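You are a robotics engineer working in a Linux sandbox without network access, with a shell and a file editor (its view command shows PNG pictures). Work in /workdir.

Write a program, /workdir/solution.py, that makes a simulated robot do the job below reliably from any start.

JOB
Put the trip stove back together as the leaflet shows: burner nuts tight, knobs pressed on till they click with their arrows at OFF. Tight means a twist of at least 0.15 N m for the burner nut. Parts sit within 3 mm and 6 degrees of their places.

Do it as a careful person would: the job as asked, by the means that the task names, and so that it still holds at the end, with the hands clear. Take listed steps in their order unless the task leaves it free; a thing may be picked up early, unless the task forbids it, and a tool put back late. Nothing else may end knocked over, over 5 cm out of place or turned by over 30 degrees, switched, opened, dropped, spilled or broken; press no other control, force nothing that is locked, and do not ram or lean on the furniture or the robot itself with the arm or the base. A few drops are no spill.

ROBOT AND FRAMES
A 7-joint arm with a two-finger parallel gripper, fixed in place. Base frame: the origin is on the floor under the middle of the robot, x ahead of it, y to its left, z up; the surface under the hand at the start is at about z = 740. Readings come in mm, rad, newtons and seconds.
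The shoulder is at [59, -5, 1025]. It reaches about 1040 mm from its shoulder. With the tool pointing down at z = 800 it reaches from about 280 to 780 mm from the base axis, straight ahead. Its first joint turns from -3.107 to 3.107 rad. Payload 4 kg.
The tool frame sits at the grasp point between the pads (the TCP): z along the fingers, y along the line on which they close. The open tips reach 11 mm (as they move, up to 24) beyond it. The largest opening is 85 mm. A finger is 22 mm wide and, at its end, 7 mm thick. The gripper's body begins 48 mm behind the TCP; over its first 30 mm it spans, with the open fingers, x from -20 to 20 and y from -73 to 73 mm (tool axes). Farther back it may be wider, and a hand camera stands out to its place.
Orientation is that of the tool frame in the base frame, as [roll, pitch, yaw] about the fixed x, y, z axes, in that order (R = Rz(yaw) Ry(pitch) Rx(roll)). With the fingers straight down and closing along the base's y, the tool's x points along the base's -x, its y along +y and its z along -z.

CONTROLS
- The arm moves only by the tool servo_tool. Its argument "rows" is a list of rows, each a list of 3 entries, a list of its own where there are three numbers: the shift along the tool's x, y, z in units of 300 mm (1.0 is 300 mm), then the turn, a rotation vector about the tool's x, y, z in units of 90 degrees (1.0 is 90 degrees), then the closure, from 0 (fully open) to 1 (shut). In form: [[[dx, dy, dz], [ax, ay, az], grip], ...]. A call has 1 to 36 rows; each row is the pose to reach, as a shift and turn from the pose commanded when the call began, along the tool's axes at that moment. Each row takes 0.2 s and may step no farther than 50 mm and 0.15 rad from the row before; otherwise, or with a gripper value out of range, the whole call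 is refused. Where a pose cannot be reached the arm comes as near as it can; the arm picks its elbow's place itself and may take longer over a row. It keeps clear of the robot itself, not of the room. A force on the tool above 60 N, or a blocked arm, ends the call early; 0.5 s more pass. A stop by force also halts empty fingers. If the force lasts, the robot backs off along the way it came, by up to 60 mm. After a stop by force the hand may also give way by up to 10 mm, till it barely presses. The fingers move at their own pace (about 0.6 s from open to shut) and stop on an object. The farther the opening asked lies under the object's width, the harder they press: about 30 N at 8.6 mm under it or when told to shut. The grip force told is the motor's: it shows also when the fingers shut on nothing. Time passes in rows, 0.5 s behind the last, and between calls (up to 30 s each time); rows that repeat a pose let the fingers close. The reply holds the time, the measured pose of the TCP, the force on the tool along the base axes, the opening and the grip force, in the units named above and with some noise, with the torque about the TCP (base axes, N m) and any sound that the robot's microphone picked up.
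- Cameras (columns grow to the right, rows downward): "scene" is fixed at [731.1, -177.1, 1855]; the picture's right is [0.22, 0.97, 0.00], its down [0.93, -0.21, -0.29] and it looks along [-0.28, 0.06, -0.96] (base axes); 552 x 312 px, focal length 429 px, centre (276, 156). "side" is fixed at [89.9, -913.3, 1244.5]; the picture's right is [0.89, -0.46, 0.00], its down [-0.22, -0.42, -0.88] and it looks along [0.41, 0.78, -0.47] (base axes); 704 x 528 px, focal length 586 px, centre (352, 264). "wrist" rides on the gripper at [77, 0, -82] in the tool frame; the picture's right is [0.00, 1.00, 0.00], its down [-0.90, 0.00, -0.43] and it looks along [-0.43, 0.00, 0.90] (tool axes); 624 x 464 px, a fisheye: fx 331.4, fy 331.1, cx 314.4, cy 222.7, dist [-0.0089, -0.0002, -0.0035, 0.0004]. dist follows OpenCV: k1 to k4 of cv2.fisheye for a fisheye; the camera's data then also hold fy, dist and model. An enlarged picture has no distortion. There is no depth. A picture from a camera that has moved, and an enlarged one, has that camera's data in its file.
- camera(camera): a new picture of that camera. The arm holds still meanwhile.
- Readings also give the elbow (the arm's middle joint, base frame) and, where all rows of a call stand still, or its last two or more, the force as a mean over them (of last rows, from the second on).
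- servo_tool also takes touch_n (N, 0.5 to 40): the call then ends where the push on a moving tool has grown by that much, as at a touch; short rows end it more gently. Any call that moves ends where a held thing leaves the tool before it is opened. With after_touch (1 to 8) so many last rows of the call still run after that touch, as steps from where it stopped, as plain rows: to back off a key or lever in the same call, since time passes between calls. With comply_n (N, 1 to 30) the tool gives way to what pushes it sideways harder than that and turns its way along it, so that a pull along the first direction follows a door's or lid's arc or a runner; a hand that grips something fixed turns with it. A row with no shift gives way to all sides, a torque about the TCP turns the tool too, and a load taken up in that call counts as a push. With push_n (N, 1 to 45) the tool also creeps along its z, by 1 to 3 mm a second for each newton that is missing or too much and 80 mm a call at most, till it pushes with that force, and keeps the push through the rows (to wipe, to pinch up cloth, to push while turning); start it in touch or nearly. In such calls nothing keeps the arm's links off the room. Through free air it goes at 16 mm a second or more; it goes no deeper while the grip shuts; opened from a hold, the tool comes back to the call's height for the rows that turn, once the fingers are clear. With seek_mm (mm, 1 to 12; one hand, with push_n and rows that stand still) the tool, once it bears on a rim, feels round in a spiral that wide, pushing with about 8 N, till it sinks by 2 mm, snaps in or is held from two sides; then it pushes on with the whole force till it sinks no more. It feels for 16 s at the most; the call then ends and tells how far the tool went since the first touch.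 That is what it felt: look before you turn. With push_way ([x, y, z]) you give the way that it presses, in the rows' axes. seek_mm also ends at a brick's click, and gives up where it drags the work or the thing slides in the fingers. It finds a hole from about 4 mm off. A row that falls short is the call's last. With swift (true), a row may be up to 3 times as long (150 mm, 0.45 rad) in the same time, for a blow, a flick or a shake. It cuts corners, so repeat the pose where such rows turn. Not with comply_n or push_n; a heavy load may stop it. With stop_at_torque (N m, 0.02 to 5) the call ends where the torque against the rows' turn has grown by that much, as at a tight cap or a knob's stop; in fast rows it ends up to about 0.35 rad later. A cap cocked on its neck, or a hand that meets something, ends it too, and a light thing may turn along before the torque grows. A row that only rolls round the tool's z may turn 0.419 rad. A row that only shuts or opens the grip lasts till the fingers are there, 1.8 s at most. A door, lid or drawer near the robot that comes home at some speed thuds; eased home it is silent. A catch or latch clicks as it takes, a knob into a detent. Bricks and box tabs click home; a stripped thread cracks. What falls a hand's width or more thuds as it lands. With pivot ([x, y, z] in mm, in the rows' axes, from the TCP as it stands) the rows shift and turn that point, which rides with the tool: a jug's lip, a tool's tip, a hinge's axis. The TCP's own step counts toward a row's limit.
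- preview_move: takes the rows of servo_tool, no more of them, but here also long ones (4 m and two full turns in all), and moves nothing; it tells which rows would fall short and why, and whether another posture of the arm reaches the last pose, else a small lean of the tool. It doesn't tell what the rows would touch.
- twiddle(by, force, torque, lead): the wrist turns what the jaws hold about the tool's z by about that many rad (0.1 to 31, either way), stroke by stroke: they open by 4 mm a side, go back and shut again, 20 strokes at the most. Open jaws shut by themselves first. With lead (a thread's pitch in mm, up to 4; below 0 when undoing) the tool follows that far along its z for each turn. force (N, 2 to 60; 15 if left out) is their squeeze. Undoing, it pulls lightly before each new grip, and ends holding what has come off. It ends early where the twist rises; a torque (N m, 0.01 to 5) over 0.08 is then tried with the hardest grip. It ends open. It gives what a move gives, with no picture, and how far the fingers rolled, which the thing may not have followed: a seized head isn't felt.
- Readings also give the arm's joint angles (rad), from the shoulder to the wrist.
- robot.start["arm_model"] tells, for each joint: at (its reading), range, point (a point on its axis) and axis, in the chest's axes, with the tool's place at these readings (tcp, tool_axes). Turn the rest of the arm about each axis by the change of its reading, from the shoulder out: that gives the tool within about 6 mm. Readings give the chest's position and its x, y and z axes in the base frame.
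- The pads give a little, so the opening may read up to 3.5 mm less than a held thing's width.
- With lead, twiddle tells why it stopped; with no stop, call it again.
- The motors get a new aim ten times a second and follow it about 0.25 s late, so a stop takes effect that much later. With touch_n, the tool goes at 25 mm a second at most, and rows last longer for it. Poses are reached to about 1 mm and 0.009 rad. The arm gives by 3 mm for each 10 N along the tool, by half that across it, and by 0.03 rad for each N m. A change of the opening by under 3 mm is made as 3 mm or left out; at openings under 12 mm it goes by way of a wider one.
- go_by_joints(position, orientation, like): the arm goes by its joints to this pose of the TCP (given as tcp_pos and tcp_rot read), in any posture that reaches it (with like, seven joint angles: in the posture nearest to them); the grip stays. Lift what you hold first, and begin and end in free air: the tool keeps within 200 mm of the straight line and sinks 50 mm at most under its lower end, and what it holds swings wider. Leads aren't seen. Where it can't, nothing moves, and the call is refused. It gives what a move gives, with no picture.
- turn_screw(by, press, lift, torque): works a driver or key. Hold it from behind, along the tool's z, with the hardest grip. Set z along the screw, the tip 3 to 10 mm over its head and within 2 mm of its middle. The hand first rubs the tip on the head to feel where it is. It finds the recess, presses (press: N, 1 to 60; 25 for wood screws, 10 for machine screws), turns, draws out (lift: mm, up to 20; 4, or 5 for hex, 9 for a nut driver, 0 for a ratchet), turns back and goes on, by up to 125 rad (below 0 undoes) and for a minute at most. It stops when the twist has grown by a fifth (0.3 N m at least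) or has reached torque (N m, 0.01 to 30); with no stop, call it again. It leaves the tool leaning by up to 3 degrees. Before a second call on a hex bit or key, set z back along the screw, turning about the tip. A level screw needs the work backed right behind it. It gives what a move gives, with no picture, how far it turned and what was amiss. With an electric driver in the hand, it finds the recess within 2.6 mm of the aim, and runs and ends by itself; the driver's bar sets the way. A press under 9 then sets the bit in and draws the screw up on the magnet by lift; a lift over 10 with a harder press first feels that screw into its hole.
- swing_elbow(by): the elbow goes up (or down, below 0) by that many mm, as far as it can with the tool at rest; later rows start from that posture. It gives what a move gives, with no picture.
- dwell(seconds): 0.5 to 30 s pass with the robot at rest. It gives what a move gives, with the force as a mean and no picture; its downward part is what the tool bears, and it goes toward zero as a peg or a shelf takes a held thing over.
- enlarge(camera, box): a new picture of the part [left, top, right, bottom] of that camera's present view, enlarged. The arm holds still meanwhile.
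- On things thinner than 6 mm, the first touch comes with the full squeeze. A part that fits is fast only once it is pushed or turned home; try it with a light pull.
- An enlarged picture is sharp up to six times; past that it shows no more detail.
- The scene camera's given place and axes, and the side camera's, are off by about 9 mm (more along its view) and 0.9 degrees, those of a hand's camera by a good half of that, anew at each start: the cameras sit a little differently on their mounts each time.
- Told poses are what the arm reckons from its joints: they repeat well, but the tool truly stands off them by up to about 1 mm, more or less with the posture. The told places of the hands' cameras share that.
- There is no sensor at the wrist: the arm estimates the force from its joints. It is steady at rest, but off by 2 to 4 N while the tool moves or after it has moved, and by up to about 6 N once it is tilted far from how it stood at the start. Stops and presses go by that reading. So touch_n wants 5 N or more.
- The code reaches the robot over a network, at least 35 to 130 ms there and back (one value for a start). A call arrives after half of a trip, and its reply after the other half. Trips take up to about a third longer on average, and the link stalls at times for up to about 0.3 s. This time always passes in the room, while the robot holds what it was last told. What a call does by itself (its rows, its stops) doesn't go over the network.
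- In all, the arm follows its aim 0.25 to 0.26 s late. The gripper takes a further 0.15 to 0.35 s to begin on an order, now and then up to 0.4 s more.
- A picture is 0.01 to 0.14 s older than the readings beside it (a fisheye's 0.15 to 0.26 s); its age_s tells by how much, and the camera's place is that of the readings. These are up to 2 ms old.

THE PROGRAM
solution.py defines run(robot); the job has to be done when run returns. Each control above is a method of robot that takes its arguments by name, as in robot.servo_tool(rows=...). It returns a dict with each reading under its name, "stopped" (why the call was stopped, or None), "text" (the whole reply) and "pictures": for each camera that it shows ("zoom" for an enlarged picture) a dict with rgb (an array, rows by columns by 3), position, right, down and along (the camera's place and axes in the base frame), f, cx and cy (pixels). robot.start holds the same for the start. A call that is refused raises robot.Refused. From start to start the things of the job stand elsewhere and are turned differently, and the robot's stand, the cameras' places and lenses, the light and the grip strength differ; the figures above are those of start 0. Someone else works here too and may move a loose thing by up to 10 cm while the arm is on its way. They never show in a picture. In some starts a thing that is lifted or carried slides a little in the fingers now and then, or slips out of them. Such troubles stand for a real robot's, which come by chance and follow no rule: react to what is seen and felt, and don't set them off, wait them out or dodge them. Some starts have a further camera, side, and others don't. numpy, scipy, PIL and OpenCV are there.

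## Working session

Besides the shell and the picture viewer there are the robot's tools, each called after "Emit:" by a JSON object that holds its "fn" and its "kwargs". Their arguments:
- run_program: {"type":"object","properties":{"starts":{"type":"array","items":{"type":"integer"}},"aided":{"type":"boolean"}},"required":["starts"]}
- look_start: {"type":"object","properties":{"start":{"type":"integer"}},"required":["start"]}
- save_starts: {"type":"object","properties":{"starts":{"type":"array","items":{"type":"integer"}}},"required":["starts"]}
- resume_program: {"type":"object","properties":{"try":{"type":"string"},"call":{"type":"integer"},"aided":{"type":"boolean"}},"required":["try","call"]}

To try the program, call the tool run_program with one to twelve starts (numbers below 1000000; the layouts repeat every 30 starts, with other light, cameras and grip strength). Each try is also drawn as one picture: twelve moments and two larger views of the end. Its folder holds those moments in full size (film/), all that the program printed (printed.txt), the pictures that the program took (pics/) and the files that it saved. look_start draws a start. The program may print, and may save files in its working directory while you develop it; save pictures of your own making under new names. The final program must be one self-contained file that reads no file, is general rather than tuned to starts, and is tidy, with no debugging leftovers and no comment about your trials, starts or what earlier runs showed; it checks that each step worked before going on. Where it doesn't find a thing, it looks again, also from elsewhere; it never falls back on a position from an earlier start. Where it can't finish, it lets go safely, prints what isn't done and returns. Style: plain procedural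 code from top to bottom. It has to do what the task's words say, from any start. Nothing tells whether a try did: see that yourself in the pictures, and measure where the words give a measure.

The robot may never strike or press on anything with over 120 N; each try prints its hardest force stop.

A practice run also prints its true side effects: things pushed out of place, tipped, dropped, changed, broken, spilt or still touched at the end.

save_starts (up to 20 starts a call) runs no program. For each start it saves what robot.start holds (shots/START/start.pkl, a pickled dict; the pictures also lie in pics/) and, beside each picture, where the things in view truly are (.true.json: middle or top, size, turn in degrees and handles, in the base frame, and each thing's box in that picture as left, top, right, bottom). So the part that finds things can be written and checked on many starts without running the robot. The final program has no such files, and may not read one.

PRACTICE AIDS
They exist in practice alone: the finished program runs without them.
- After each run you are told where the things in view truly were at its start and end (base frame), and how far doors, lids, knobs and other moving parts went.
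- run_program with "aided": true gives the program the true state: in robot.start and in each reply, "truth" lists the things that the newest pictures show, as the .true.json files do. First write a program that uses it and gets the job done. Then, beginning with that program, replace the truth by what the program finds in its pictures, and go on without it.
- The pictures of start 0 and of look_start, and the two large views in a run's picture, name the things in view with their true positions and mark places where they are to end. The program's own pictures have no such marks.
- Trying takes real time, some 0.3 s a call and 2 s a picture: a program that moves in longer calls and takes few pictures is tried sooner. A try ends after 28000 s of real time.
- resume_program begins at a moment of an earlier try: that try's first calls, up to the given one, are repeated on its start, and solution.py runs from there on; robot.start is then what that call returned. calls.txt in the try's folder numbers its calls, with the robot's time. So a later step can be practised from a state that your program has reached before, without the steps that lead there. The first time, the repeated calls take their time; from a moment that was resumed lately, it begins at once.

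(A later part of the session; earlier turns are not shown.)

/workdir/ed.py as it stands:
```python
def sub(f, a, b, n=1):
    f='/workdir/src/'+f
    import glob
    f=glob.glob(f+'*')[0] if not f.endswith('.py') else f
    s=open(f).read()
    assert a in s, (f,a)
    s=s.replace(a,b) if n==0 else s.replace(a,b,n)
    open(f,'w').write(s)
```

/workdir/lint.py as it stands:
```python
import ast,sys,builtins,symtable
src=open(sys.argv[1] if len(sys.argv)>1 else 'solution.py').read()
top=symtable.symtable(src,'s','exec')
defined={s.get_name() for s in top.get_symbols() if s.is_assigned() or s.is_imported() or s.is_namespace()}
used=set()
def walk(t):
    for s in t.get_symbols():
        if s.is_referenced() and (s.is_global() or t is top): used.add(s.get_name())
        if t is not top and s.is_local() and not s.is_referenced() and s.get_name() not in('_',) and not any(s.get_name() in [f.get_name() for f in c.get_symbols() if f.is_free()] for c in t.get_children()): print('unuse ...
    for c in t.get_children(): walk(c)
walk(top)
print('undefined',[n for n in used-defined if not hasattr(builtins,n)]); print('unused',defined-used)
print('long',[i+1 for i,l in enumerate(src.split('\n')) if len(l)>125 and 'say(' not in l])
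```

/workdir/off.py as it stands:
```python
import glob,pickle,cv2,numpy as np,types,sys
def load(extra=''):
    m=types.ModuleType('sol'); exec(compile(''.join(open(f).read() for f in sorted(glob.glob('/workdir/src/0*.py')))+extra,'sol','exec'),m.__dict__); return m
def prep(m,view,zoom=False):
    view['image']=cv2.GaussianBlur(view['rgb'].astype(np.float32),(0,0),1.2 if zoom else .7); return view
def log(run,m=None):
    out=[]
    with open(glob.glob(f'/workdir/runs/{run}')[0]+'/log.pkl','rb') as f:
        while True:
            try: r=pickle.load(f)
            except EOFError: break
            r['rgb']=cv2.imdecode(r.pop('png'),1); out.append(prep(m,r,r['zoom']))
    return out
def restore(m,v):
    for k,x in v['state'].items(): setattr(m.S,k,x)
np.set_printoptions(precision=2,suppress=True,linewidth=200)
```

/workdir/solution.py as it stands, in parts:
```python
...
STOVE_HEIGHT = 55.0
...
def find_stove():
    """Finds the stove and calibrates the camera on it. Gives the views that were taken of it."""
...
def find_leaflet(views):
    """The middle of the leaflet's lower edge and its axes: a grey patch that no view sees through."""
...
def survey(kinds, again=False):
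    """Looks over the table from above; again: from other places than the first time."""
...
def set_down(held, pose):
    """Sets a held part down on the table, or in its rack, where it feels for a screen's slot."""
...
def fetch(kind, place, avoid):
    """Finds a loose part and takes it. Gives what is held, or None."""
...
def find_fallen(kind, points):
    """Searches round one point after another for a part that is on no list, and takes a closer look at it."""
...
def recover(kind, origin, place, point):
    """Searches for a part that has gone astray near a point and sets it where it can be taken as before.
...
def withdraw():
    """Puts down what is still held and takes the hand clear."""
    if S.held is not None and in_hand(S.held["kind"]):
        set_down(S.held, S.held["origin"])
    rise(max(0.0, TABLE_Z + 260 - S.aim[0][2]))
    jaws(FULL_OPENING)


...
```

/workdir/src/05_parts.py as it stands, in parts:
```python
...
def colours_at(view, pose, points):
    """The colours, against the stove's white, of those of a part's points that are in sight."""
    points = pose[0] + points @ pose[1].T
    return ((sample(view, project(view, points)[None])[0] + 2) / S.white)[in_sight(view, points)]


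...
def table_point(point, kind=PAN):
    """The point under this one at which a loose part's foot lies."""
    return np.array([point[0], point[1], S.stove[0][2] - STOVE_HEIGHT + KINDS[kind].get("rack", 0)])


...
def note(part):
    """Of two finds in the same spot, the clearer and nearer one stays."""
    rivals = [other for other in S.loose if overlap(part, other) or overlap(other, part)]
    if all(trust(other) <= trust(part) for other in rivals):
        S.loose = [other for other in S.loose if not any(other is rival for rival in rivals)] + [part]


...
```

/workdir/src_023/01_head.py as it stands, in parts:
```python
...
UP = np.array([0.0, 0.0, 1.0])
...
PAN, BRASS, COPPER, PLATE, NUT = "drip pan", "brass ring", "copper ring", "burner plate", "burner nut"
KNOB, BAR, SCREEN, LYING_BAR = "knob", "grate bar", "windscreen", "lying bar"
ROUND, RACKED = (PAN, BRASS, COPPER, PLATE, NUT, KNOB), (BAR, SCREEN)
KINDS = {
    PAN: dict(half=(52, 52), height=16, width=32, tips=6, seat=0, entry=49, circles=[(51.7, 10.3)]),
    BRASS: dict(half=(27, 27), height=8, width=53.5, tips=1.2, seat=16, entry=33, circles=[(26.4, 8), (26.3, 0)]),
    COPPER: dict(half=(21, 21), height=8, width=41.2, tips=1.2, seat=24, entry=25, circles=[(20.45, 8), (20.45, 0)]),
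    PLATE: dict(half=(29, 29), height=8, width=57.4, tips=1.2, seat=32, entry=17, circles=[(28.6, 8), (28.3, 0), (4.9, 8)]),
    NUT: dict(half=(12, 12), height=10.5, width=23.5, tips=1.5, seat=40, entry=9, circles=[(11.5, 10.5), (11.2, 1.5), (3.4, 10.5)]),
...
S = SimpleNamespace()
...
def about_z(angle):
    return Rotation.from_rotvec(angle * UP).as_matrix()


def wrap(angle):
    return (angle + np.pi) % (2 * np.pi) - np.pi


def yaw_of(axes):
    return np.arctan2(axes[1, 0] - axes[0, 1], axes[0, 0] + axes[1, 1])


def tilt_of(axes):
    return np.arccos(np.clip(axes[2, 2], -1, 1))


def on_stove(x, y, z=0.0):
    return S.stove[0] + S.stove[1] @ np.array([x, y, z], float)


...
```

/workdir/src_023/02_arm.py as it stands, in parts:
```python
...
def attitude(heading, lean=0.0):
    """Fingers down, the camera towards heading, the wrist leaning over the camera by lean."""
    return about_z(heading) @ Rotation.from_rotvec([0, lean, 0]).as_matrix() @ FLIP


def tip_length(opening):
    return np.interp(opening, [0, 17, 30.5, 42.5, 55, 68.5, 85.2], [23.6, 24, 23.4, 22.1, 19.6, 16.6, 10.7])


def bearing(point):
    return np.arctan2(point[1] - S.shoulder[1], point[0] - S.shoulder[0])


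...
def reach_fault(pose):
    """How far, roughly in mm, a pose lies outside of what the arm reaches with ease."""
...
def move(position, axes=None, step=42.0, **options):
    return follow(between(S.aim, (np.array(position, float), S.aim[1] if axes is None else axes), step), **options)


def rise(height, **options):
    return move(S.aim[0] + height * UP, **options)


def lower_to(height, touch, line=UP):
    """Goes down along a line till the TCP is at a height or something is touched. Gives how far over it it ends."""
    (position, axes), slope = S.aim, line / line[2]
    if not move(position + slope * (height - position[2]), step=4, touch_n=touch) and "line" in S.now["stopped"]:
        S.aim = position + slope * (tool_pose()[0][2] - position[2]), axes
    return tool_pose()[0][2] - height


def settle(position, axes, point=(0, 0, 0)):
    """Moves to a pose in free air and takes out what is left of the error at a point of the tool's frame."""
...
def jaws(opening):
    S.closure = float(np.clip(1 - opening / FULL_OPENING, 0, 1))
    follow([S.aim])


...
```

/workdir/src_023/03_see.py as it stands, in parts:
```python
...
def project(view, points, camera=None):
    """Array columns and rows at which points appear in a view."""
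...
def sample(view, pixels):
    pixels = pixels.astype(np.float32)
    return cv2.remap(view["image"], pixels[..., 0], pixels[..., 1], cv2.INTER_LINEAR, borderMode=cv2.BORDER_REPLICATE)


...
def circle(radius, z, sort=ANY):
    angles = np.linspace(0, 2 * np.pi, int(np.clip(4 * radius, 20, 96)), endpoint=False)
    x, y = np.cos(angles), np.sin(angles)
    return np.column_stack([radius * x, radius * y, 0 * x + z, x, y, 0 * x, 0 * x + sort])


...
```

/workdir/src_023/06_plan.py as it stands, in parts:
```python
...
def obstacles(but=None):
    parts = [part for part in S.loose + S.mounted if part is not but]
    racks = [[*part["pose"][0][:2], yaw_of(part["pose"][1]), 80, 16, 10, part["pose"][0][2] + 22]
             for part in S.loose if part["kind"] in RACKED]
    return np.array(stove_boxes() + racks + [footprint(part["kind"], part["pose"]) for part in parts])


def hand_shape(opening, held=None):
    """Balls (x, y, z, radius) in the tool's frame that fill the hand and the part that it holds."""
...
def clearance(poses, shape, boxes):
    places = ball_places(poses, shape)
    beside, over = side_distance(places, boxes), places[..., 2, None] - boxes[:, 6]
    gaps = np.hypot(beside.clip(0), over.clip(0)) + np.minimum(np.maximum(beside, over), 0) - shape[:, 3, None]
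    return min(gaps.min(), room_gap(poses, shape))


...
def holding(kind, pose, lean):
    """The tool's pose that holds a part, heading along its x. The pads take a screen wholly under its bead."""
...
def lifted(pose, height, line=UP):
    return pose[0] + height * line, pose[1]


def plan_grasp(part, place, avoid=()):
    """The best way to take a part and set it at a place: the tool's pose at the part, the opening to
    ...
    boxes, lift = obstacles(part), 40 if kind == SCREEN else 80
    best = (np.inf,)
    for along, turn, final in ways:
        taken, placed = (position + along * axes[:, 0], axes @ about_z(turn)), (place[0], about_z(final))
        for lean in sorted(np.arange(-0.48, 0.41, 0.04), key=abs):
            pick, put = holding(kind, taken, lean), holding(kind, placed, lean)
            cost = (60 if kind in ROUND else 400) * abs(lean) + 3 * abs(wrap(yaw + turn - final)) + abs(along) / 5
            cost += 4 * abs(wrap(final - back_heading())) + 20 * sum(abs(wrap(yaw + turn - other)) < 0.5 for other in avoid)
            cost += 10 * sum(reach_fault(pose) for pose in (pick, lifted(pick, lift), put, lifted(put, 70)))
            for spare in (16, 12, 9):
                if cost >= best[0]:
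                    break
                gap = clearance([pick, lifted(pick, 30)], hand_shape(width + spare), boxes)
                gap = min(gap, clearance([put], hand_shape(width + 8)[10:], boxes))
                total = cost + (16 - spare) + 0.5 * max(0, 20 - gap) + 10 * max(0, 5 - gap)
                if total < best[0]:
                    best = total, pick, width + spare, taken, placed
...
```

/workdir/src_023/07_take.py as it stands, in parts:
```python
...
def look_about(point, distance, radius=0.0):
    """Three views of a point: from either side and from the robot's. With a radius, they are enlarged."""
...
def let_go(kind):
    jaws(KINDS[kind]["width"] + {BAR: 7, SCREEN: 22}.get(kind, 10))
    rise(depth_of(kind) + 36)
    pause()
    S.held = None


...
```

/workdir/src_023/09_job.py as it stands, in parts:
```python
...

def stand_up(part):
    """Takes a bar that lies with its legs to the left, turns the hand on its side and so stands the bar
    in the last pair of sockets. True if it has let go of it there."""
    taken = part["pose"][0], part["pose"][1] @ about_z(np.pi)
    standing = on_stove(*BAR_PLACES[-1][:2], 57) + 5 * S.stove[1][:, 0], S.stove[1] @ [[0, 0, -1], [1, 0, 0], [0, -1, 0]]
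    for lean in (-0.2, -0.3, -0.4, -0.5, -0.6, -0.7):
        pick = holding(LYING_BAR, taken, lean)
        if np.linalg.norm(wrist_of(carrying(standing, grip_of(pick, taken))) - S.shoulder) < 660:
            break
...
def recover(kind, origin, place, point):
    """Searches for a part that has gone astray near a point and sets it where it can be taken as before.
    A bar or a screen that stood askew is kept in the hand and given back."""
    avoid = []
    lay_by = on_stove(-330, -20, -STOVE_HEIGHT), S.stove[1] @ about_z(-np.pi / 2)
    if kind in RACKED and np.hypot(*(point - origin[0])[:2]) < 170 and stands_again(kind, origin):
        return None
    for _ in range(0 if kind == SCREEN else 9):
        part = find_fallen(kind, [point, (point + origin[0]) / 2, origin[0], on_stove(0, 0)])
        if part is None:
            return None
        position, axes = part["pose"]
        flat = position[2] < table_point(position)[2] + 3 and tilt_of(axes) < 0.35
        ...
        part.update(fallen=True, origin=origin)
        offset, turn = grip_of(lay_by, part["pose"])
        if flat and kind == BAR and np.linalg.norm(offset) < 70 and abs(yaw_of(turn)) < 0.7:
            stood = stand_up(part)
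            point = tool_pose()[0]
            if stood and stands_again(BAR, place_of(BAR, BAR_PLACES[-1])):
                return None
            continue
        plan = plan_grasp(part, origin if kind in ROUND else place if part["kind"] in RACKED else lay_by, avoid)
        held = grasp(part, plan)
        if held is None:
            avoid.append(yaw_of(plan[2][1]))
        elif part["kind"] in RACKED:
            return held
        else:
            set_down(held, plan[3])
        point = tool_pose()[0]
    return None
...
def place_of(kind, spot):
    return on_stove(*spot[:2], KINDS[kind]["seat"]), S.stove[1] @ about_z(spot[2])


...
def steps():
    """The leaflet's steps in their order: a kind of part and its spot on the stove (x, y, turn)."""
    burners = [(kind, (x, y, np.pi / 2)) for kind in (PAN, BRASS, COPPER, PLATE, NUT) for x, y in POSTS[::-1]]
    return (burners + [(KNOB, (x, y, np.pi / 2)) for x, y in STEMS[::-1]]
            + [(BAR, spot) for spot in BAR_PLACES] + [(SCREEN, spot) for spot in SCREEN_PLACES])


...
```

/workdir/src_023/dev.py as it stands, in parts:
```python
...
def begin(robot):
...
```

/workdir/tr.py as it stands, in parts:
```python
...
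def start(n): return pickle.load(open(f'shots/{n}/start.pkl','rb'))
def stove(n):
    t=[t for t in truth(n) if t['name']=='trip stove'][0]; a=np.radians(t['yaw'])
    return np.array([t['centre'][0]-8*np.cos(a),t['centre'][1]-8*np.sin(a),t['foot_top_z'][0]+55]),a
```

```bash
cd /workdir && python3 - <<'E'
from ed import sub
sub('05b', '''def paint_volume(''', '''def is_upturned(views, kind, pose):
    """Whether a knob shows no white arrow, or a ring none of its ribs."""
    if kind == KNOB:
        colours = [colours_at(view, pose, circle(6, KINDS[KNOB]["height"])[:, :3]) for view in views]
        return np.median([max(seen[:, 1] / seen[:, 0], default=0.7) for seen in colours]) < 0.7
    if kind in (BRASS, COPPER):
        track = pose[0] + circle(0.72 * KINDS[kind]["half"][0], KINDS[kind]["height"])[:, :3] @ pose[1].T
        shades = [np.log(sample(view, project(view, track)[None])[0].mean(1) + 10) for view in views]
        ribs = 2 * abs(np.fft.rfft(shades))[:, KINDS[kind]["ribs"]] / len(track)
        say("ribs", ribs * 100)
        return ribs.max() < 0.012
    return False


def paint_volume(''')
sub('01_', 'circles=[(26.4, 8), (26.3, 0)])', 'ribs=29,\n                circles=[(26.4, 8), (26.3, 0)])')
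sub('01_', 'circles=[(20.45, 8), (20.45, 0)])', 'ribs=23,\n                 circles=[(20.45, 8), (20.45, 0)])')
sub('09_', '''            return find(look_about(middle, 220, KINDS[kind]["half"][0] + 45), middle, 25) or part
    return None
''', '''            views = look_about(middle, 220, KINDS[kind]["half"][0] + 45)
            part = find(views, middle, 25) or part
            return dict(part, upturned=is_upturned(views, kind, part["pose"]))
    return None


def turn_over(part):
    """Takes a round part that lies upside down, stands it on its rim, takes it anew and tips it on to its
    foot. False if the hand has no room for that where the part lies."""
    kind, position = part["kind"], part["pose"][0]
    (radius, thickness), width = KINDS[kind]["circles"][0], KINDS[kind]["width"]
    middle = table_point(position) + radius * UP
    shape, boxes, ways = hand_shape(width + 10), obstacles(), []
    for heading in np.arange(-3.1, 3.1, 0.1):
        pick, axes = holding(kind, (position, about_z(heading)), -0.96), attitude(heading, np.pi / 2 - 0.96)
        stand = middle - axes @ ((position + thickness / 2 * UP - pick[0]) @ pick[1]), axes
        room = min(clearance([pick, stand], shape, boxes), 15) - reach_fault(pick) - reach_fault(stand)
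        ways.append((room - 4 * abs(abs(wrap(heading - bearing(position))) - np.pi / 2), heading, pick, stand))
    room, heading, pick, stand = max(ways, key=lambda way: way[0])
    say("turn over", kind, "room %.1f heading %.2f" % (room, wrap(heading - bearing(position))))
    if room < 0:
        return False
    taken = position, about_z(heading)
    if grasp(part, (pick, width + 10, taken, taken)) is None:
        return True
    again, tipped = [(middle - (tip_length(width) - 8) * axes[:, 2], axes) for axes in (attitude(heading, -0.45), stand[1])]
    settle(*lifted(stand, 14))
    gap = lower_to(stand[0][2] - 1, 6)
    say("on rim %.1f" % gap, S.now["grip_width"], S.now["ft_force"], S.now["joint angles"])
    jaws(width + 10)
    move(*lifted(again, 6))
    settle(*again)
    jaws(0)
    say("again", S.now["grip_width"])
    rise(10)
    move(*lifted(tipped, 10))
    gap = lower_to(tipped[0][2] - radius / 4, 6)
    say("tipped %.1f" % gap, S.now["grip_width"], S.now["ft_force"])
    let_go(kind)
    return True
''')
sub('09_', '''        flat = position[2] < table_point(position)[2] + 3 and tilt_of(axes) < 0.35
''', '''        ground = table_point(position) + (13 if kind == KNOB and part["upturned"] else 0) * UP
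        flat = position[2] < ground[2] + 3 and tilt_of(axes) < 0.35
''')
sub('09_', '''            part["pose"] = table_point(position), about_z(yaw_of(axes))
        if flat and kind in ROUND:
            note(dict(part, distance=200))
            return None
        part.update(fallen=True, origin=origin)
''', '''            part["pose"] = ground, about_z(yaw_of(axes))
        if flat and kind in ROUND and not part["upturned"]:
            note(dict(part, distance=200))
            return None
        part.update(fallen=True, origin=origin)
        if flat and kind in ROUND and turn_over(part):
            continue
''')
sub('09_', '''"score %.2f" % part["score"], flat)''', '''"score %.2f" % part["score"], flat, "UPTURNED" * bool(part["upturned"]))''')
E
cat > x32.py <<'E'
import off,pickle,numpy as np,glob,os
M=off.load('''
def say(*a): print(*a[1:],end=' | ')
def grasp(*a): return None
''')
K=pickle.load(open('close.pkl','rb'))
for run,kind,v,pose in K:
    off.restore(M,v)
    M.S.loose=[p for p in M.S.loose if np.linalg.norm(p['pose'][0]-pose[0])>15]
    M.turn_over(dict(kind=kind,pose=(pose[0]+13*(kind==M.KNOB)*M.UP,pose[1])))
E
python3 x32.py | sed 's/ ring//g; s/room //g; s/heading//g'
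```

```text
brass 15.0  1.58 | brass -16.4  -1.36 | copper 6.8  -1.51 | copper -144.7  -1.23 | knob -18.6  -1.46 | knob -95.6  -1.26 | brass 13.3  2.00 | brass 14.9  1.56 | copper 13.3  1.99 | copper -67.8  -0.78 | knob -9.7  -1.52 | knob 10.4  -1.45 | brass 14.2  1.77 | brass -38.1  -0.79 | copper 12.5  2.19 | copper -158.1  1.13 | knob -12.3  -1.50 | knob 5.2  1.43 | knob -12.3  -1.50 | brass 14.9  1.58 | brass -14.2  -1.53 | brass -9.2  -1.23 | copper 10.9  -1.29 | copper -65.6  -1.32 | knob -6.3  -0.79 | knob -2.9  -1.54 | brass 12.9  2.10 | brass 12.8  -1.02 | copper 14.1  1.79 | copper 12.7  -0.99 | knob -3.5  -0.22 | knob -12.4  -1.67 | brass 14.0  1.82 | brass -223.0  1.06 | copper 14.4  1.72 | copper -2.5  -0.98 | knob -10.5  -1.39 | knob -132.3  1.33 | brass -13.4  -1.00 | brass -141.3  1.40 | copper 13.8  1.87 | copper 1.8  -1.18 | knob 13.3  -1.16 | knob -9.9  -1.47 | brass 14.6  1.68 | brass 10.1  -0.86 | copper 13.4  1.96 | copper -30.9  1.54 | knob 6.2  -0.82 | knob 15.0  1.56 | brass 14.9  1.61 | brass 14.2  1.77 | copper 9.2  -0.55 | copper 1.1  1.65 | knob 13.8  -1.26 | knob -20.5  -1.64 | brass 13.4  -1.16 | brass -141.8  -1.05 | copper -1.3  1.57 | copper -103.2  -1.00 | knob -9.5  -1.58 | knob 14.9  -1.56 | brass 13.4  1.96 | brass 14.1  1.79 | copper 14.7  1.66 | copper -22.5  1.56 | knob 0.7  -1.04 | knob 8.2  -1.72 | brass 13.8  1.88 | brass -94.5  -1.18 | copper -156.3  1.22 | copper -197.1  -0.76 | knob -14.6  1.44 | knob -2.2  -1.57 | 
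```

```bash
cd /workdir && python3 - <<'E'
import re
s=open('src/09_job.py').read()
a=s.index('def turn_over'); b=s.index('def stand_up')
s=s[:a]+'''def turn_over(part):
    """Takes a round part that lies upside down on the stove's top, stands it on its rim, takes it anew and
    tips it on to its foot. A knob stands on its rib."""
    kind, ground = part["kind"], np.array([*part["pose"][0][:2], S.stove[0][2]])
    (radius, thickness), width = KINDS[kind]["circles"][0], KINDS[kind]["width"]
    position, middle = ground + (KINDS[kind]["height"] - thickness) * UP, ground + radius * UP
    heading = min(yaw_of(S.stove[1]) + np.array([0, np.pi]), key=lambda angle: abs(wrap(angle - bearing(ground))))
    taken = position, about_z(heading)
    pick, steep, shallow = holding(kind, taken, -0.96), attitude(heading, -0.45), attitude(heading, np.pi / 2 - 0.96)
    standing = middle - shallow @ ((position + thickness / 2 * UP - pick[0]) @ pick[1]), shallow
    again, tipped = [(middle - (tip_length(width) - 8) * axes[:, 2], axes) for axes in (steep, shallow)]
    say("turn over", kind, "%.2f" % wrap(heading - bearing(ground)), [int(reach_fault(p)) for p in (pick, standing, again)], clearance([pick, standing], hand_shape(width + 10)[10:], obstacles()))
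    if grasp(part, (pick, width + 10, taken, taken)) is None:
        return
    settle(*lifted(standing, 14))
    gap = lower_to(standing[0][2] - 1, 6)
    say("on rim %.1f" % gap, S.now["grip_width"], S.now["ft_force"], S.now["joint angles"])
    jaws(width + 10)
    move(*lifted(again, 6))
    settle(*again)
    jaws(0)
    say("again", S.now["grip_width"])
    rise(10)
    move(*lifted(tipped, 10))
    gap = lower_to(tipped[0][2] - radius / 4, 6)
    say("tipped %.1f" % gap, S.now["grip_width"], S.now["ft_force"])
    let_go(kind)


'''+s[b:]
open('src/09_job.py','w').write(s)
from ed import sub
sub('09_', '''        ground = table_point(position) + (13 if kind == KNOB and part["upturned"] else 0) * UP
        flat = position[2] < ground[2] + 3 and tilt_of(axes) < 0.35
''','''        flat = position[2] < table_point(position)[2] + 3 and tilt_of(axes) < 0.35
''')
sub('09_','''part["pose"] = ground, about_z''','''part["pose"] = table_point(position), about_z''')
sub('09_','''        if flat and kind in ROUND and turn_over(part):
            continue
''','''        if part["upturned"] and np.hypot(*(position - bench[0])[:2]) < 12 and tilt_of(axes) < 0.35:
            turn_over(part)
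            point = bench[0]
            continue
''')
sub('09_','''    lay_by = on_stove(-330''','''    bench = on_stove(0, -85), S.stove[1] @ about_z(np.pi / 2)
    lay_by = on_stove(-330''')
sub('09_','''        plan = plan_grasp(part, origin if kind in ROUND else place if part["kind"] in RACKED else lay_by, avoid)
''','''        goal = bench if part["upturned"] else origin if kind in ROUND else place if part["kind"] in RACKED else lay_by
        plan = plan_grasp(part, goal, avoid)
''')
sub('06_','''            cost += 10 * sum(reach_fault''','''            cost += 150 * abs(pick[1][2, 1]) + 10 * sum(reach_fault''')
E
cat > x32.py <<'E'
import off,pickle,numpy as np,glob,os
M=off.load('''
def say(*a): print(a[2],a[3],'%.0f'%a[4],end=' | ')
def grasp(*a): return None
''')
seen={}
for run in sorted(glob.glob('runs/02[0-3]_*')+glob.glob('runs/01[469]_*')):
    n=int(run.split('start')[1])%30
    if n in seen or not os.path.exists(run+'/log.pkl'): continue
    with open(run+'/log.pkl','rb') as f:
        for i in range(13): r=pickle.load(f)
    seen[n]=r['state']
pickle.dump(seen,open('states.pkl','wb'))
for n in sorted(seen):
    st=seen[n]
    for k,x in st.items(): setattr(M.S,k,x)
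    M.S.loose=[p for p in M.S.loose if p['kind'] in M.KINDS]
    M.S.mounted=[dict(kind=k,pose=M.place_of(k,s)) for k,s in M.steps()[:11]]
    print(n,end=': '); M.turn_over(dict(kind=M.BRASS,pose=(M.on_stove(0,-85),np.eye(3))))
E
python3 x32.py
```

```text
0: -1.26 [0, 0, 0] 13 | 1: 1.52 [0, 0, 0] 13 | 2: -1.50 [0, 0, 0] 13 | 3: -1.41 [0, 0, 0] 13 | 4: -1.21 [0, 0, 0] 13 | 5: -1.15 [0, 0, 0] 13 | 6: -1.44 [0, 0, 0] 13 | 7: -1.52 [0, 0, 0] 13 | 8: -1.38 [0, 0, 0] 13 | 9: -1.38 [0, 0, 0] 13 | 10: 1.34 [0, 0, 0] 13 | 11: -1.13 [0, 0, 0] 13 | 12: -1.22 [0, 0, 0] 13 | 13: 1.39 [0, 0, 0] 13 | 14: -1.21 [0, 0, 0] 13 | 15: -1.35 [0, 0, 0] 13 | 16: -1.10 [0, 0, 0] 13 | 17: -1.26 [0, 0, 0] 13 | 18: -1.38 [0, 0, 0] 13 | 19: -1.46 [0, 0, 0] 13 | 20: -1.22 [0, 0, 0] 13 | 21: -1.32 [0, 0, 0] 13 | 22: -1.38 [0, 0, 0] 13 | 25: -1.43 [0, 0, 0] 13 | 
```

```bash
cd /workdir && cat > src/t7.py <<'E'
def run(robot):
    begin(robot)
    views = find_stove()
    S.leaflet = (on_stove(0, 140, -STOVE_HEIGHT), S.stove[1]), 330
    find_leaflet(views + survey(ROUND + RACKED))
    rng = np.random.default_rng(int(abs(robot.start["pictures"]["wrist"]["rgb"].astype(int).sum())))
    bench = on_stove(0, -85), S.stove[1] @ about_z(np.pi / 2)
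    for kind in (KNOB, COPPER, [BRASS, KNOB][int(rng.integers(2))]):
        held = None
        for _ in range(3):
            held = held or fetch(kind, bench, [])
        if held is None:
            continue
        set_down(held, bench)
        height = KINDS[kind]["height"]
        KINDS[kind]["height"] = KINDS[kind]["circles"][0][1]
        turn_over(dict(kind=kind, pose=bench, fallen=True))
        KINDS[kind]["height"] = height
        point = bench[0]
        if kind != KNOB and rng.random() < 0.5:
            part = find_fallen(kind, [point])
            if part:
                part.update(fallen=True)
                plan = plan_grasp(part, held["origin"])
                h = grasp(part, plan)
                if h:
                    set_down(h, plan[3])
                    point = plan[3][0]
        say("DROP", kind)
        n = len(S.loose)
        recover(kind, held["origin"], bench, point)
        say("DROP recovered", kind, len(S.loose) - n)
        print("recovered", kind, len(S.loose) - n)
    withdraw()
E
cat src/0*.py src/dev.py src/t7.py > solution.py; python3 lint.py | tail -4
```

```text
unused local dev_force attempt
undefined []
unused {'DEVLOG', 'outline_of', 'time', 'run'}
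long [58, 415, 782, 784, 814, 974, 1009, 1026, 1098, 1245, 1432, 1559]
```

Emit:
{"fn": "run_program", "kwargs": {"starts": [0,5,10,16,23,28], "aided": true}}

```text
start 0: the program ran to its end; ended at 653 s after 383 calls; force stops 1, the hardest at 65 N; side effects: none; picture: runs/024_start0/film.png
truly, at the start (base frame, mm): trip stove middle [445.0, -108.0, 792.0], turned -91.0 degrees; drip pan middle [270.0, 202.0, 748.0], turned -94.0 degrees; brass flame ring middle [509.0, 430.0, 744.0], turned -61.0 degrees; copper simmer ring middle [329.0, 337.0, 744.0], turned 71.0 degrees; copper simmer ring middle [628.0, 204.0, 744.0], turned -11.0 degrees; black burner plate middle [254.0, -57.0, 744.0], turned -88.0 degrees; brass flame ring middle [289.0, 422.0, 744.0], turned -12.0 degrees; black burner plate middle [256.0, -145.0, 744.0], turned 19.0 degrees; drip pan middle [410.0, 215.0, 748.0], turned -163.0 degrees; iron grate bar middle [310.0, -382.0, 779.0], turned -90.0 degrees; iron grate bar middle [310.0, -424.0, 779.0], turned -90.0 degrees; green windscreen middle [471.0, -450.0, 802.0], turned -90.0 degrees; green windscreen middle [425.0, -450.0, 802.0], turned -90.0 degrees; iron grate bar middle [310.0, -466.0, 779.0], turned -90.0 degrees; iron grate bar middle [310.0, -508.0, 779.0], turned -90.0 degrees; green windscreen middle [551.0, -450.0, 802.0], turned -90.0 degrees
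truly, at the end (base frame, mm): trip stove middle [438.0, -100.0, 792.0], turned -89.0 degrees; drip pan middle [270.0, 202.0, 748.0], turned -94.0 degrees; brass flame ring middle [509.0, 430.0, 744.0], turned -61.0 degrees; copper simmer ring middle [329.0, 338.0, 744.0], turned 44.0 degrees; copper simmer ring middle [628.0, 204.0, 744.0], turned -11.0 degrees; black burner plate middle [254.0, -57.0, 744.0], turned -88.0 degrees; brass flame ring middle [290.0, 422.0, 744.0], turned -14.0 degrees; black burner plate middle [256.0, -145.0, 744.0], turned 19.0 degrees; drip pan middle [410.0, 215.0, 748.0], turned -163.0 degrees; iron grate bar middle [310.0, -382.0, 779.0], turned -90.0 degrees; iron grate bar middle [310.0, -424.0, 779.0], turned -90.0 degrees; green windscreen middle [471.0, -450.0, 802.0], turned -90.0 degrees; green windscreen middle [425.0, -450.0, 802.0], turned -90.0 degrees; iron grate bar middle [310.0, -466.0, 779.0], turned -90.0 degrees; iron grate bar middle [310.0, -508.0, 779.0], turned -90.0 degrees; green windscreen middle [551.0, -450.0, 802.0], turned -90.0 degrees
[ 118.8] DROP knob
[ 137.6] FALLEN knob [  8.6  -82.59  11.64] tilt 2 score 0.98 False UPTURNED
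[ 188.5] FALLEN knob [  6.82 -84.28  -0.01] tilt 1 score 0.90 False 
[ 239.5] FALLEN knob [-272.37   98.79  -55.15] tilt 2 score 0.91 True 
recovered knob 1
[ 342.0] DROP copper ring
[ 365.6] FALLEN copper ring [-436.61 -119.74  -55.31] tilt 0 score 0.94 True UPTURNED
[ 411.4] FALLEN copper ring [ -0.75 -84.36  -0.12] tilt 0 score 0.94 False UPTURNED
[ 467.3] FALLEN copper ring [  4.93 -83.63  -0.6 ] tilt 1 score 0.94 False 
[ 513.5] FALLEN copper ring [-436.69 -120.67  -55.43] tilt 0 score 0.95 True 
recovered copper ring 1
[ 575.6] DROP brass ring
[ 599.7] FALLEN brass ring [ 16.42 -90.91  -0.3 ] tilt 0 score 0.92 False 
[ 648.3] FALLEN brass ring [-520.31 -160.6   -55.18] tilt 0 score 0.93 True 
recovered brass ring 1

start 5: the program ran to its end; ended at 823 s after 486 calls; force stops 0; side effects: none; picture: runs/024_start5/film.png
truly, at the start (base frame, mm): trip stove middle [464.0, -154.0, 792.0], turned -91.0 degrees; drip pan middle [265.0, 156.0, 748.0], turned -95.0 degrees; brass flame ring middle [277.0, 377.0, 744.0], turned 121.0 degrees; copper simmer ring middle [497.0, 253.0, 744.0], turned -166.0 degrees; copper simmer ring middle [602.0, 257.0, 744.0], turned 61.0 degrees; black burner plate middle [278.0, -326.0, 744.0], turned 85.0 degrees; brass flame ring middle [421.0, 288.0, 744.0], turned 78.0 degrees; black burner plate middle [243.0, -156.0, 744.0], turned 96.0 degrees; drip pan middle [392.0, 162.0, 748.0], turned 92.0 degrees; iron grate bar middle [310.0, -432.0, 779.0], turned -90.0 degrees; iron grate bar middle [310.0, -474.0, 779.0], turned -90.0 degrees; green windscreen middle [471.0, -500.0, 802.0], turned -90.0 degrees; green windscreen middle [425.0, -500.0, 802.0], turned -90.0 degrees; iron grate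 bar middle [310.0, -516.0, 779.0], turned -90.0 degrees; iron grate bar middle [310.0, -558.0, 779.0], turned -90.0 degrees; green windscreen middle [551.0, -500.0, 802.0], turned -90.0 degrees
truly, at the end (base frame, mm): trip stove middle [464.0, -154.0, 792.0], turned -91.0 degrees; drip pan middle [265.0, 156.0, 748.0], turned -95.0 degrees; brass flame ring middle [278.0, 377.0, 744.0], turned -137.0 degrees; copper simmer ring middle [498.0, 254.0, 744.0], turned -131.0 degrees; copper simmer ring middle [602.0, 257.0, 744.0], turned 61.0 degrees; black burner plate middle [278.0, -326.0, 744.0], turned 85.0 degrees; brass flame ring middle [421.0, 288.0, 744.0], turned 78.0 degrees; black burner plate middle [243.0, -156.0, 744.0], turned 96.0 degrees; drip pan middle [392.0, 162.0, 748.0], turned 92.0 degrees; iron grate bar middle [310.0, -432.0, 779.0], turned -90.0 degrees; iron grate bar middle [310.0, -474.0, 779.0], turned -90.0 degrees; green windscreen middle [471.0, -500.0, 802.0], turned -90.0 degrees; green windscreen middle [425.0, -500.0, 802.0], turned -90.0 degrees; iron grate bar middle [310.0, -516.0, 779.0], turned -90.0 degrees; iron grate bar middle [310.0, -558.0, 779.0], turned -90.0 degrees; green windscreen middle [551.0, -500.0, 802.0], turned -90.0 degrees
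[ 117.0] DROP knob
[ 136.2] FALLEN knob [ -2.75 -83.68  11.56] tilt 47 score 0.86 False 
[ 185.8] FALLEN knob [-281.38   45.69  -43.51] tilt 2 score 0.94 False UPTURNED
[ 229.9] FALLEN knob [  0.16 -85.51  11.39] tilt 2 score 0.99 False UPTURNED
[ 286.2] FALLEN knob [  1.22 -85.42   0.18] tilt 2 score 0.91 False 
[ 337.2] FALLEN knob [-280.82   45.67  -55.02] tilt 1 score 0.93 True 
recovered knob 1
[ 438.9] DROP copper ring
[ 460.8] FALLEN copper ring [-400.1    29.82  -55.52] tilt 1 score 0.90 True UPTURNED
[ 504.0] FALLEN copper ring [ -0.21 -84.16   0.27] tilt 5 score 0.92 False UPTURNED
[ 558.1] FALLEN copper ring [  0.87 -83.94  -0.93] tilt 2 score 0.94 False 
[ 606.6] FALLEN copper ring [-400.71   29.84  -55.12] tilt 0 score 0.93 True 
recovered copper ring 1
[ 664.3] DROP brass ring
[ 682.7] FALLEN brass ring [  2.08 -85.16  -0.14] tilt 1 score 0.92 False UPTURNED
[ 732.9] FALLEN brass ring [  4.32 -84.07   0.57] tilt 1 score 0.91 False 
[ 770.6] FALLEN brass ring [ 14.4  -71.65  -0.32] tilt 1 score 0.91 False 
[ 818.4] FALLEN brass ring [-521.74 -191.27  -55.44] tilt 0 score 0.93 True 
recovered brass ring 1

start 10: the program ran to its end; ended at 743 s after 434 calls; force stops 0; side effects: none; picture: runs/024_start10/film.png
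truly, at the start (base frame, mm): trip stove middle [354.0, 446.0, 792.0], turned -44.0 degrees; drip pan middle [1.0, 508.0, 748.0], turned -43.0 degrees; brass flame ring middle [-136.0, 658.0, 744.0], turned 97.0 degrees; copper simmer ring middle [32.0, 689.0, 744.0], turned -138.0 degrees; copper simmer ring middle [237.0, 740.0, 744.0], turned 27.0 degrees; black burner plate middle [219.0, 282.0, 744.0], turned -155.0 degrees; brass flame ring middle [-27.0, 643.0, 744.0], turned -45.0 degrees; black burner plate middle [287.0, 209.0, 744.0], turned -5.0 degrees; drip pan middle [99.0, 624.0, 748.0], turned -42.0 degrees; iron grate bar middle [454.0, 126.0, 779.0], turned -45.0 degrees; iron grate bar middle [484.0, 96.0, 779.0], turned -45.0 degrees; green windscreen middle [616.0, 192.0, 802.0], turned -45.0 degrees; green windscreen middle [583.0, 159.0, 802.0], turned -45.0 degrees; iron grate bar middle [513.0, 67.0, 779.0], turned -45.0 degrees; iron grate bar middle [543.0, 37.0, 779.0], turned -45.0 degrees; green windscreen middle [672.0, 248.0, 802.0], turned -45.0 degrees
truly, at the end (base frame, mm): trip stove middle [354.0, 446.0, 792.0], turned -44.0 degrees; drip pan middle [1.0, 508.0, 748.0], turned -43.0 degrees; brass flame ring middle [-135.0, 658.0, 744.0], turned 180.0 degrees; copper simmer ring middle [32.0, 688.0, 744.0], turned -42.0 degrees; copper simmer ring middle [237.0, 740.0, 744.0], turned 27.0 degrees; black burner plate middle [219.0, 282.0, 744.0], turned -155.0 degrees; brass flame ring middle [-22.0, 721.0, 744.0], turned -44.0 degrees; black burner plate middle [287.0, 209.0, 744.0], turned -5.0 degrees; drip pan middle [99.0, 624.0, 748.0], turned -42.0 degrees; iron grate bar middle [454.0, 126.0, 779.0], turned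 -45.0 degrees; iron grate bar middle [484.0, 96.0, 779.0], turned -45.0 degrees; green windscreen middle [616.0, 192.0, 802.0], turned -45.0 degrees; green windscreen middle [583.0, 159.0, 802.0], turned -45.0 degrees; iron grate bar middle [513.0, 67.0, 779.0], turned -45.0 degrees; iron grate bar middle [543.0, 37.0, 779.0], turned -45.0 degrees; green windscreen middle [672.0, 248.0, 802.0], turned -45.0 degrees
[ 110.0] DROP knob
[ 131.1] FALLEN knob [-14.48 -81.94  11.08] tilt 1 score 0.94 False UPTURNED
[ 175.4] FALLEN knob [ -0.18 -83.6   11.21] tilt 2 score 0.95 False UPTURNED
[ 230.7] FALLEN knob [ -6.62 -81.51  -0.22] tilt 2 score 0.89 False 
[ 282.8] FALLEN knob [-258.48   58.58  -55.23] tilt 1 score 0.88 True 
recovered knob 1
[ 385.3] DROP copper ring
[ 407.9] FALLEN copper ring [-392.89  -44.73  -55.71] tilt 0 score 0.93 True UPTURNED
[ 451.5] FALLEN copper ring [  0.09 -84.22  -0.88] tilt 1 score 0.93 False UPTURNED
[ 506.2] FALLEN copper ring [ -4.19 -83.38  -0.31] tilt 0 score 0.95 False 
[ 551.3] FALLEN copper ring [-393.38  -45.88  -54.78] tilt 1 score 0.78 True 
recovered copper ring 1
[ 616.0] DROP brass ring
[ 636.9] FALLEN brass ring [ -3.16 -84.04  -0.93] tilt 1 score 0.93 False UPTURNED
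[ 691.1] FALLEN brass ring [ -6.27 -83.95  -0.87] tilt 1 score 0.93 False 
[ 739.5] FALLEN brass ring [-493.52 -182.24  -55.83] tilt 1 score 0.91 True 
recovered brass ring 1

start 16: the program ran to its end; ended at 886 s after 545 calls; force stops 0; side effects: none; picture: runs/024_start16/film.png
truly, at the start (base frame, mm): trip stove middle [507.0, -164.0, 792.0], turned -87.0 degrees; drip pan middle [325.0, 186.0, 748.0], turned -79.0 degrees; brass flame ring middle [599.0, 293.0, 744.0], turned 175.0 degrees; copper simmer ring middle [386.0, 294.0, 744.0], turned 161.0 degrees; copper simmer ring middle [630.0, 163.0, 744.0], turned -4.0 degrees; black burner plate middle [309.0, -263.0, 744.0], turned 71.0 degrees; brass flame ring middle [778.0, 72.0, 744.0], turned -138.0 degrees; black burner plate middle [306.0, -116.0, 744.0], turned 60.0 degrees; drip pan middle [473.0, 158.0, 748.0], turned -100.0 degrees; iron grate bar middle [360.0, -432.0, 779.0], turned -90.0 degrees; iron grate bar middle [360.0, -474.0, 779.0], turned -90.0 degrees; green windscreen middle [521.0, -500.0, 802.0], turned -90.0 degrees; green windscreen middle [475.0, -500.0, 802.0], turned -90.0 degrees; iron grate bar middle [360.0, -516.0, 779.0], turned -90.0 degrees; iron grate bar middle [360.0, -558.0, 779.0], turned -90.0 degrees; green windscreen middle [601.0, -500.0, 802.0], turned -90.0 degrees
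truly, at the end (base frame, mm): trip stove middle [507.0, -164.0, 792.0], turned -87.0 degrees; drip pan middle [325.0, 186.0, 748.0], turned -79.0 degrees; brass flame ring middle [599.0, 293.0, 744.0], turned 175.0 degrees; copper simmer ring middle [393.0, 292.0, 744.0], turned 136.0 degrees; copper simmer ring middle [630.0, 163.0, 744.0], turned -4.0 degrees; black burner plate middle [309.0, -263.0, 744.0], turned 71.0 degrees; brass flame ring middle [778.0, 72.0, 744.0], turned -138.0 degrees; black burner plate middle [306.0, -116.0, 744.0], turned 60.0 degrees; drip pan middle [473.0, 158.0, 748.0], turned -100.0 degrees; iron grate bar middle [360.0, -432.0, 779.0], turned -90.0 degrees; iron grate bar middle [360.0, -474.0, 779.0], turned -90.0 degrees; green windscreen middle [521.0, -500.0, 802.0], turned -90.0 degrees; green windscreen middle [475.0, -500.0, 802.0], turned -90.0 degrees; iron grate bar middle [360.0, -516.0, 779.0], turned -90.0 degrees; iron grate bar middle [360.0, -558.0, 779.0], turned -90.0 degrees; green windscreen middle [601.0, -500.0, 802.0], turned -90.0 degrees
[ 112.9] DROP knob
[ 132.6] FALLEN knob [ -2.06 -88.01  12.22] tilt 46 score 0.84 False 
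[ 185.6] FALLEN knob [-339.61   76.74  -42.68] tilt 2 score 0.96 False UPTURNED
[ 229.6] FALLEN knob [  0.14 -85.29  11.92] tilt 2 score 0.94 False UPTURNED
[ 284.9] FALLEN knob [  6.07 -85.26   0.55] tilt 2 score 0.89 False 
[ 332.4] FALLEN knob [-339.89   77.87  -54.93] tilt 2 score 0.89 True 
recovered knob 1
[ 431.3] DROP copper ring
[ 455.0] FALLEN copper ring [-446.46  -93.47  -55.01] tilt 2 score 0.93 True UPTURNED
[ 503.7] FALLEN copper ring [ -0.27 -84.4   -0.42] tilt 0 score 0.95 False UPTURNED
[ 558.0] FALLEN copper ring [  1.08 -84.61  -0.33] tilt 0 score 0.94 False 
[ 608.4] FALLEN copper ring [-453.    -90.29  -56.05] tilt 0 score 0.90 True 
recovered copper ring 1
[ 666.8] DROP knob
[ 686.5] FALLEN knob [ -1.03 -83.51  11.89] tilt 46 score 0.87 False 
[ 740.7] FALLEN knob [-340.48   78.57  -43.45] tilt 2 score 0.95 False UPTURNED
[ 784.1] FALLEN knob [ -0.8  -85.45  11.61] tilt 2 score 0.93 False UPTURNED
[ 833.7] FALLEN knob [  4.96 -84.71  -0.19] tilt 2 score 0.87 False 
[ 882.6] FALLEN knob [-340.97   79.44  -55.62] tilt 1 score 0.86 True 
recovered knob 1

start 23: the program ran to its end; ended at 759 s after 427 calls; force stops 0; side effects: none; picture: runs/024_start23/film.png
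truly, at the start (base frame, mm): trip stove middle [454.0, 397.0, 792.0], turned -45.0 degrees; drip pan middle [93.0, 493.0, 748.0], turned -54.0 degrees; brass flame ring middle [199.0, 815.0, 744.0], turned 83.0 degrees; copper simmer ring middle [126.0, 679.0, 744.0], turned -129.0 degrees; copper simmer ring middle [198.0, 647.0, 744.0], turned 118.0 degrees; black burner plate middle [350.0, 240.0, 744.0], turned -25.0 degrees; brass flame ring middle [20.0, 578.0, 744.0], turned -114.0 degrees; black burner plate middle [424.0, 144.0, 744.0], turned 116.0 degrees; drip pan middle [362.0, 748.0, 748.0], turned -134.0 degrees; iron grate bar middle [560.0, 91.0, 779.0], turned -45.0 degrees; iron grate bar middle [590.0, 61.0, 779.0], turned -45.0 degrees; green windscreen middle [722.0, 157.0, 802.0], turned -45.0 degrees; green windscreen middle [689.0, 124.0, 802.0], turned -45.0 degrees; iron grate bar middle [619.0, 31.0, 779.0], turned -45.0 degrees; iron grate bar middle [649.0, 2.0, 779.0], turned -45.0 degrees; green windscreen middle [778.0, 213.0, 802.0], turned -45.0 degrees
truly, at the end (base frame, mm): trip stove middle [454.0, 397.0, 792.0], turned -45.0 degrees; drip pan middle [93.0, 493.0, 748.0], turned -54.0 degrees; brass flame ring middle [199.0, 815.0, 744.0], turned 83.0 degrees; copper simmer ring middle [126.0, 679.0, 744.0], turned -129.0 degrees; copper simmer ring middle [198.0, 647.0, 744.0], turned 90.0 degrees; black burner plate middle [350.0, 240.0, 744.0], turned -25.0 degrees; brass flame ring middle [20.0, 579.0, 744.0], turned -140.0 degrees; black burner plate middle [424.0, 144.0, 744.0], turned 116.0 degrees; drip pan middle [362.0, 748.0, 748.0], turned -134.0 degrees; iron grate bar middle [560.0, 91.0, 779.0], turned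 -45.0 degrees; iron grate bar middle [590.0, 61.0, 779.0], turned -45.0 degrees; green windscreen middle [722.0, 157.0, 802.0], turned -45.0 degrees; green windscreen middle [689.0, 124.0, 802.0], turned -45.0 degrees; iron grate bar middle [619.0, 31.0, 779.0], turned -45.0 degrees; iron grate bar middle [649.0, 2.0, 779.0], turned -45.0 degrees; green windscreen middle [778.0, 213.0, 802.0], turned -45.0 degrees
[ 120.1] DROP knob
[ 140.9] FALLEN knob [-14.26 -83.73  12.19] tilt 2 score 0.97 False UPTURNED
[ 185.6] FALLEN knob [  0.16 -85.37  11.54] tilt 2 score 0.95 False UPTURNED
[ 240.1] FALLEN knob [ -3.33 -84.83  -0.24] tilt 2 score 0.89 False 
[ 288.4] FALLEN knob [-245.17   73.88  -54.56] tilt 4 score 0.86 True 
recovered knob 1
[ 342.3] DROP copper ring
[ 366.5] FALLEN copper ring [ -2.59 -84.32  -0.28] tilt 2 score 0.92 False UPTURNED
[ 425.9] FALLEN copper ring [ -3.66 -83.91  -0.66] tilt 0 score 0.91 False 
[ 472.0] FALLEN copper ring [-349.64   -4.44  -55.24] tilt 0 score 0.93 True 
recovered copper ring 1
[ 574.9] DROP brass ring
[ 598.0] FALLEN brass ring [-427.22 -178.95  -55.65] tilt 1 score 0.93 True UPTURNED
[ 647.9] FALLEN brass ring [ -0.92 -85.13  -0.68] tilt 0 score 0.92 False UPTURNED
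[ 704.1] FALLEN brass ring [ -2.98 -85.04  -0.44] tilt 1 score 0.92 False 
[ 754.1] FALLEN brass ring [-426.93 -179.22  -55.07] tilt 1 score 0.94 True 
recovered brass ring 1

start 28: the program ran to its end; ended at 714 s after 410 calls; force stops 0; side effects: none; picture: runs/024_start28/film.png
truly, at the start (base frame, mm): trip stove middle [392.0, 364.0, 792.0], turned -47.0 degrees; drip pan middle [48.0, 501.0, 748.0], turned -47.0 degrees; brass flame ring middle [-47.0, 560.0, 744.0], turned -46.0 degrees; copper simmer ring middle [58.0, 646.0, 744.0], turned -95.0 degrees; copper simmer ring middle [51.0, 774.0, 744.0], turned 111.0 degrees; black burner plate middle [219.0, 265.0, 744.0], turned -51.0 degrees; brass flame ring middle [-112.0, 644.0, 744.0], turned 37.0 degrees; black burner plate middle [343.0, 138.0, 744.0], turned 45.0 degrees; drip pan middle [164.0, 565.0, 748.0], turned -44.0 degrees; iron grate bar middle [489.0, 91.0, 779.0], turned -45.0 degrees; iron grate bar middle [519.0, 61.0, 779.0], turned -45.0 degrees; green windscreen middle [651.0, 156.0, 802.0], turned -45.0 degrees; green windscreen middle [619.0, 124.0, 802.0], turned -45.0 degrees; iron grate bar middle [549.0, 31.0, 779.0], turned -45.0 degrees; iron grate bar middle [578.0, 1.0, 779.0], turned -45.0 degrees; green windscreen middle [708.0, 213.0, 802.0], turned -45.0 degrees
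truly, at the end (base frame, mm): trip stove middle [392.0, 364.0, 792.0], turned -47.0 degrees; drip pan middle [48.0, 501.0, 748.0], turned -47.0 degrees; brass flame ring middle [-47.0, 560.0, 744.0], turned -46.0 degrees; copper simmer ring middle [59.0, 647.0, 744.0], turned -122.0 degrees; copper simmer ring middle [51.0, 774.0, 744.0], turned 111.0 degrees; black burner plate middle [219.0, 265.0, 744.0], turned -51.0 degrees; brass flame ring middle [-112.0, 644.0, 744.0], turned 37.0 degrees; black burner plate middle [343.0, 138.0, 744.0], turned 45.0 degrees; drip pan middle [164.0, 565.0, 748.0], turned -44.0 degrees; iron grate bar middle [489.0, 91.0, 779.0], turned -45.0 degrees; iron grate bar middle [519.0, 61.0, 779.0], turned -45.0 degrees; green windscreen middle [651.0, 156.0, 802.0], turned -45.0 degrees; green windscreen middle [619.0, 124.0, 802.0], turned -45.0 degrees; iron grate bar middle [549.0, 31.0, 779.0], turned -45.0 degrees; iron grate bar middle [578.0, 1.0, 779.0], turned -45.0 degrees; green windscreen middle [708.0, 213.0, 802.0], turned -45.0 degrees
[ 109.5] DROP knob
[ 130.1] FALLEN knob [  1.2  -82.17  12.51] tilt 43 score 0.72 False 
[ 176.2] FALLEN knob [-308.81   76.48  -43.62] tilt 2 score 0.97 False UPTURNED
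[ 216.7] FALLEN knob [ -0.31 -84.07  11.96] tilt 1 score 0.95 False UPTURNED
[ 275.5] FALLEN knob [ -4.57 -83.93  -0.05] tilt 1 score 0.88 False 
[ 328.0] FALLEN knob [-309.     77.38  -54.84] tilt 2 score 0.92 True 
recovered knob 1
[ 389.7] DROP copper ring
[ 411.2] FALLEN copper ring [ -0.35 -84.71  -0.14] tilt 3 score 0.93 False UPTURNED
[ 472.0] FALLEN copper ring [ -1.64 -84.26  -0.32] tilt 0 score 0.93 False 
[ 521.5] FALLEN copper ring [-425.82  -51.06  -55.22] tilt 0 score 0.95 True 
recovered copper ring 1
[ 589.2] DROP knob
[ 609.0] FALLEN knob [ -9.   -88.66  11.99] tilt 2 score 0.94 False UPTURNED
[ 663.4] FALLEN knob [-16.42 -88.73   0.05] tilt 1 score 0.88 False 
[ 710.1] FALLEN knob [-393.2   115.2   -53.92] tilt 1 score 0.91 True 
recovered knob 1
```

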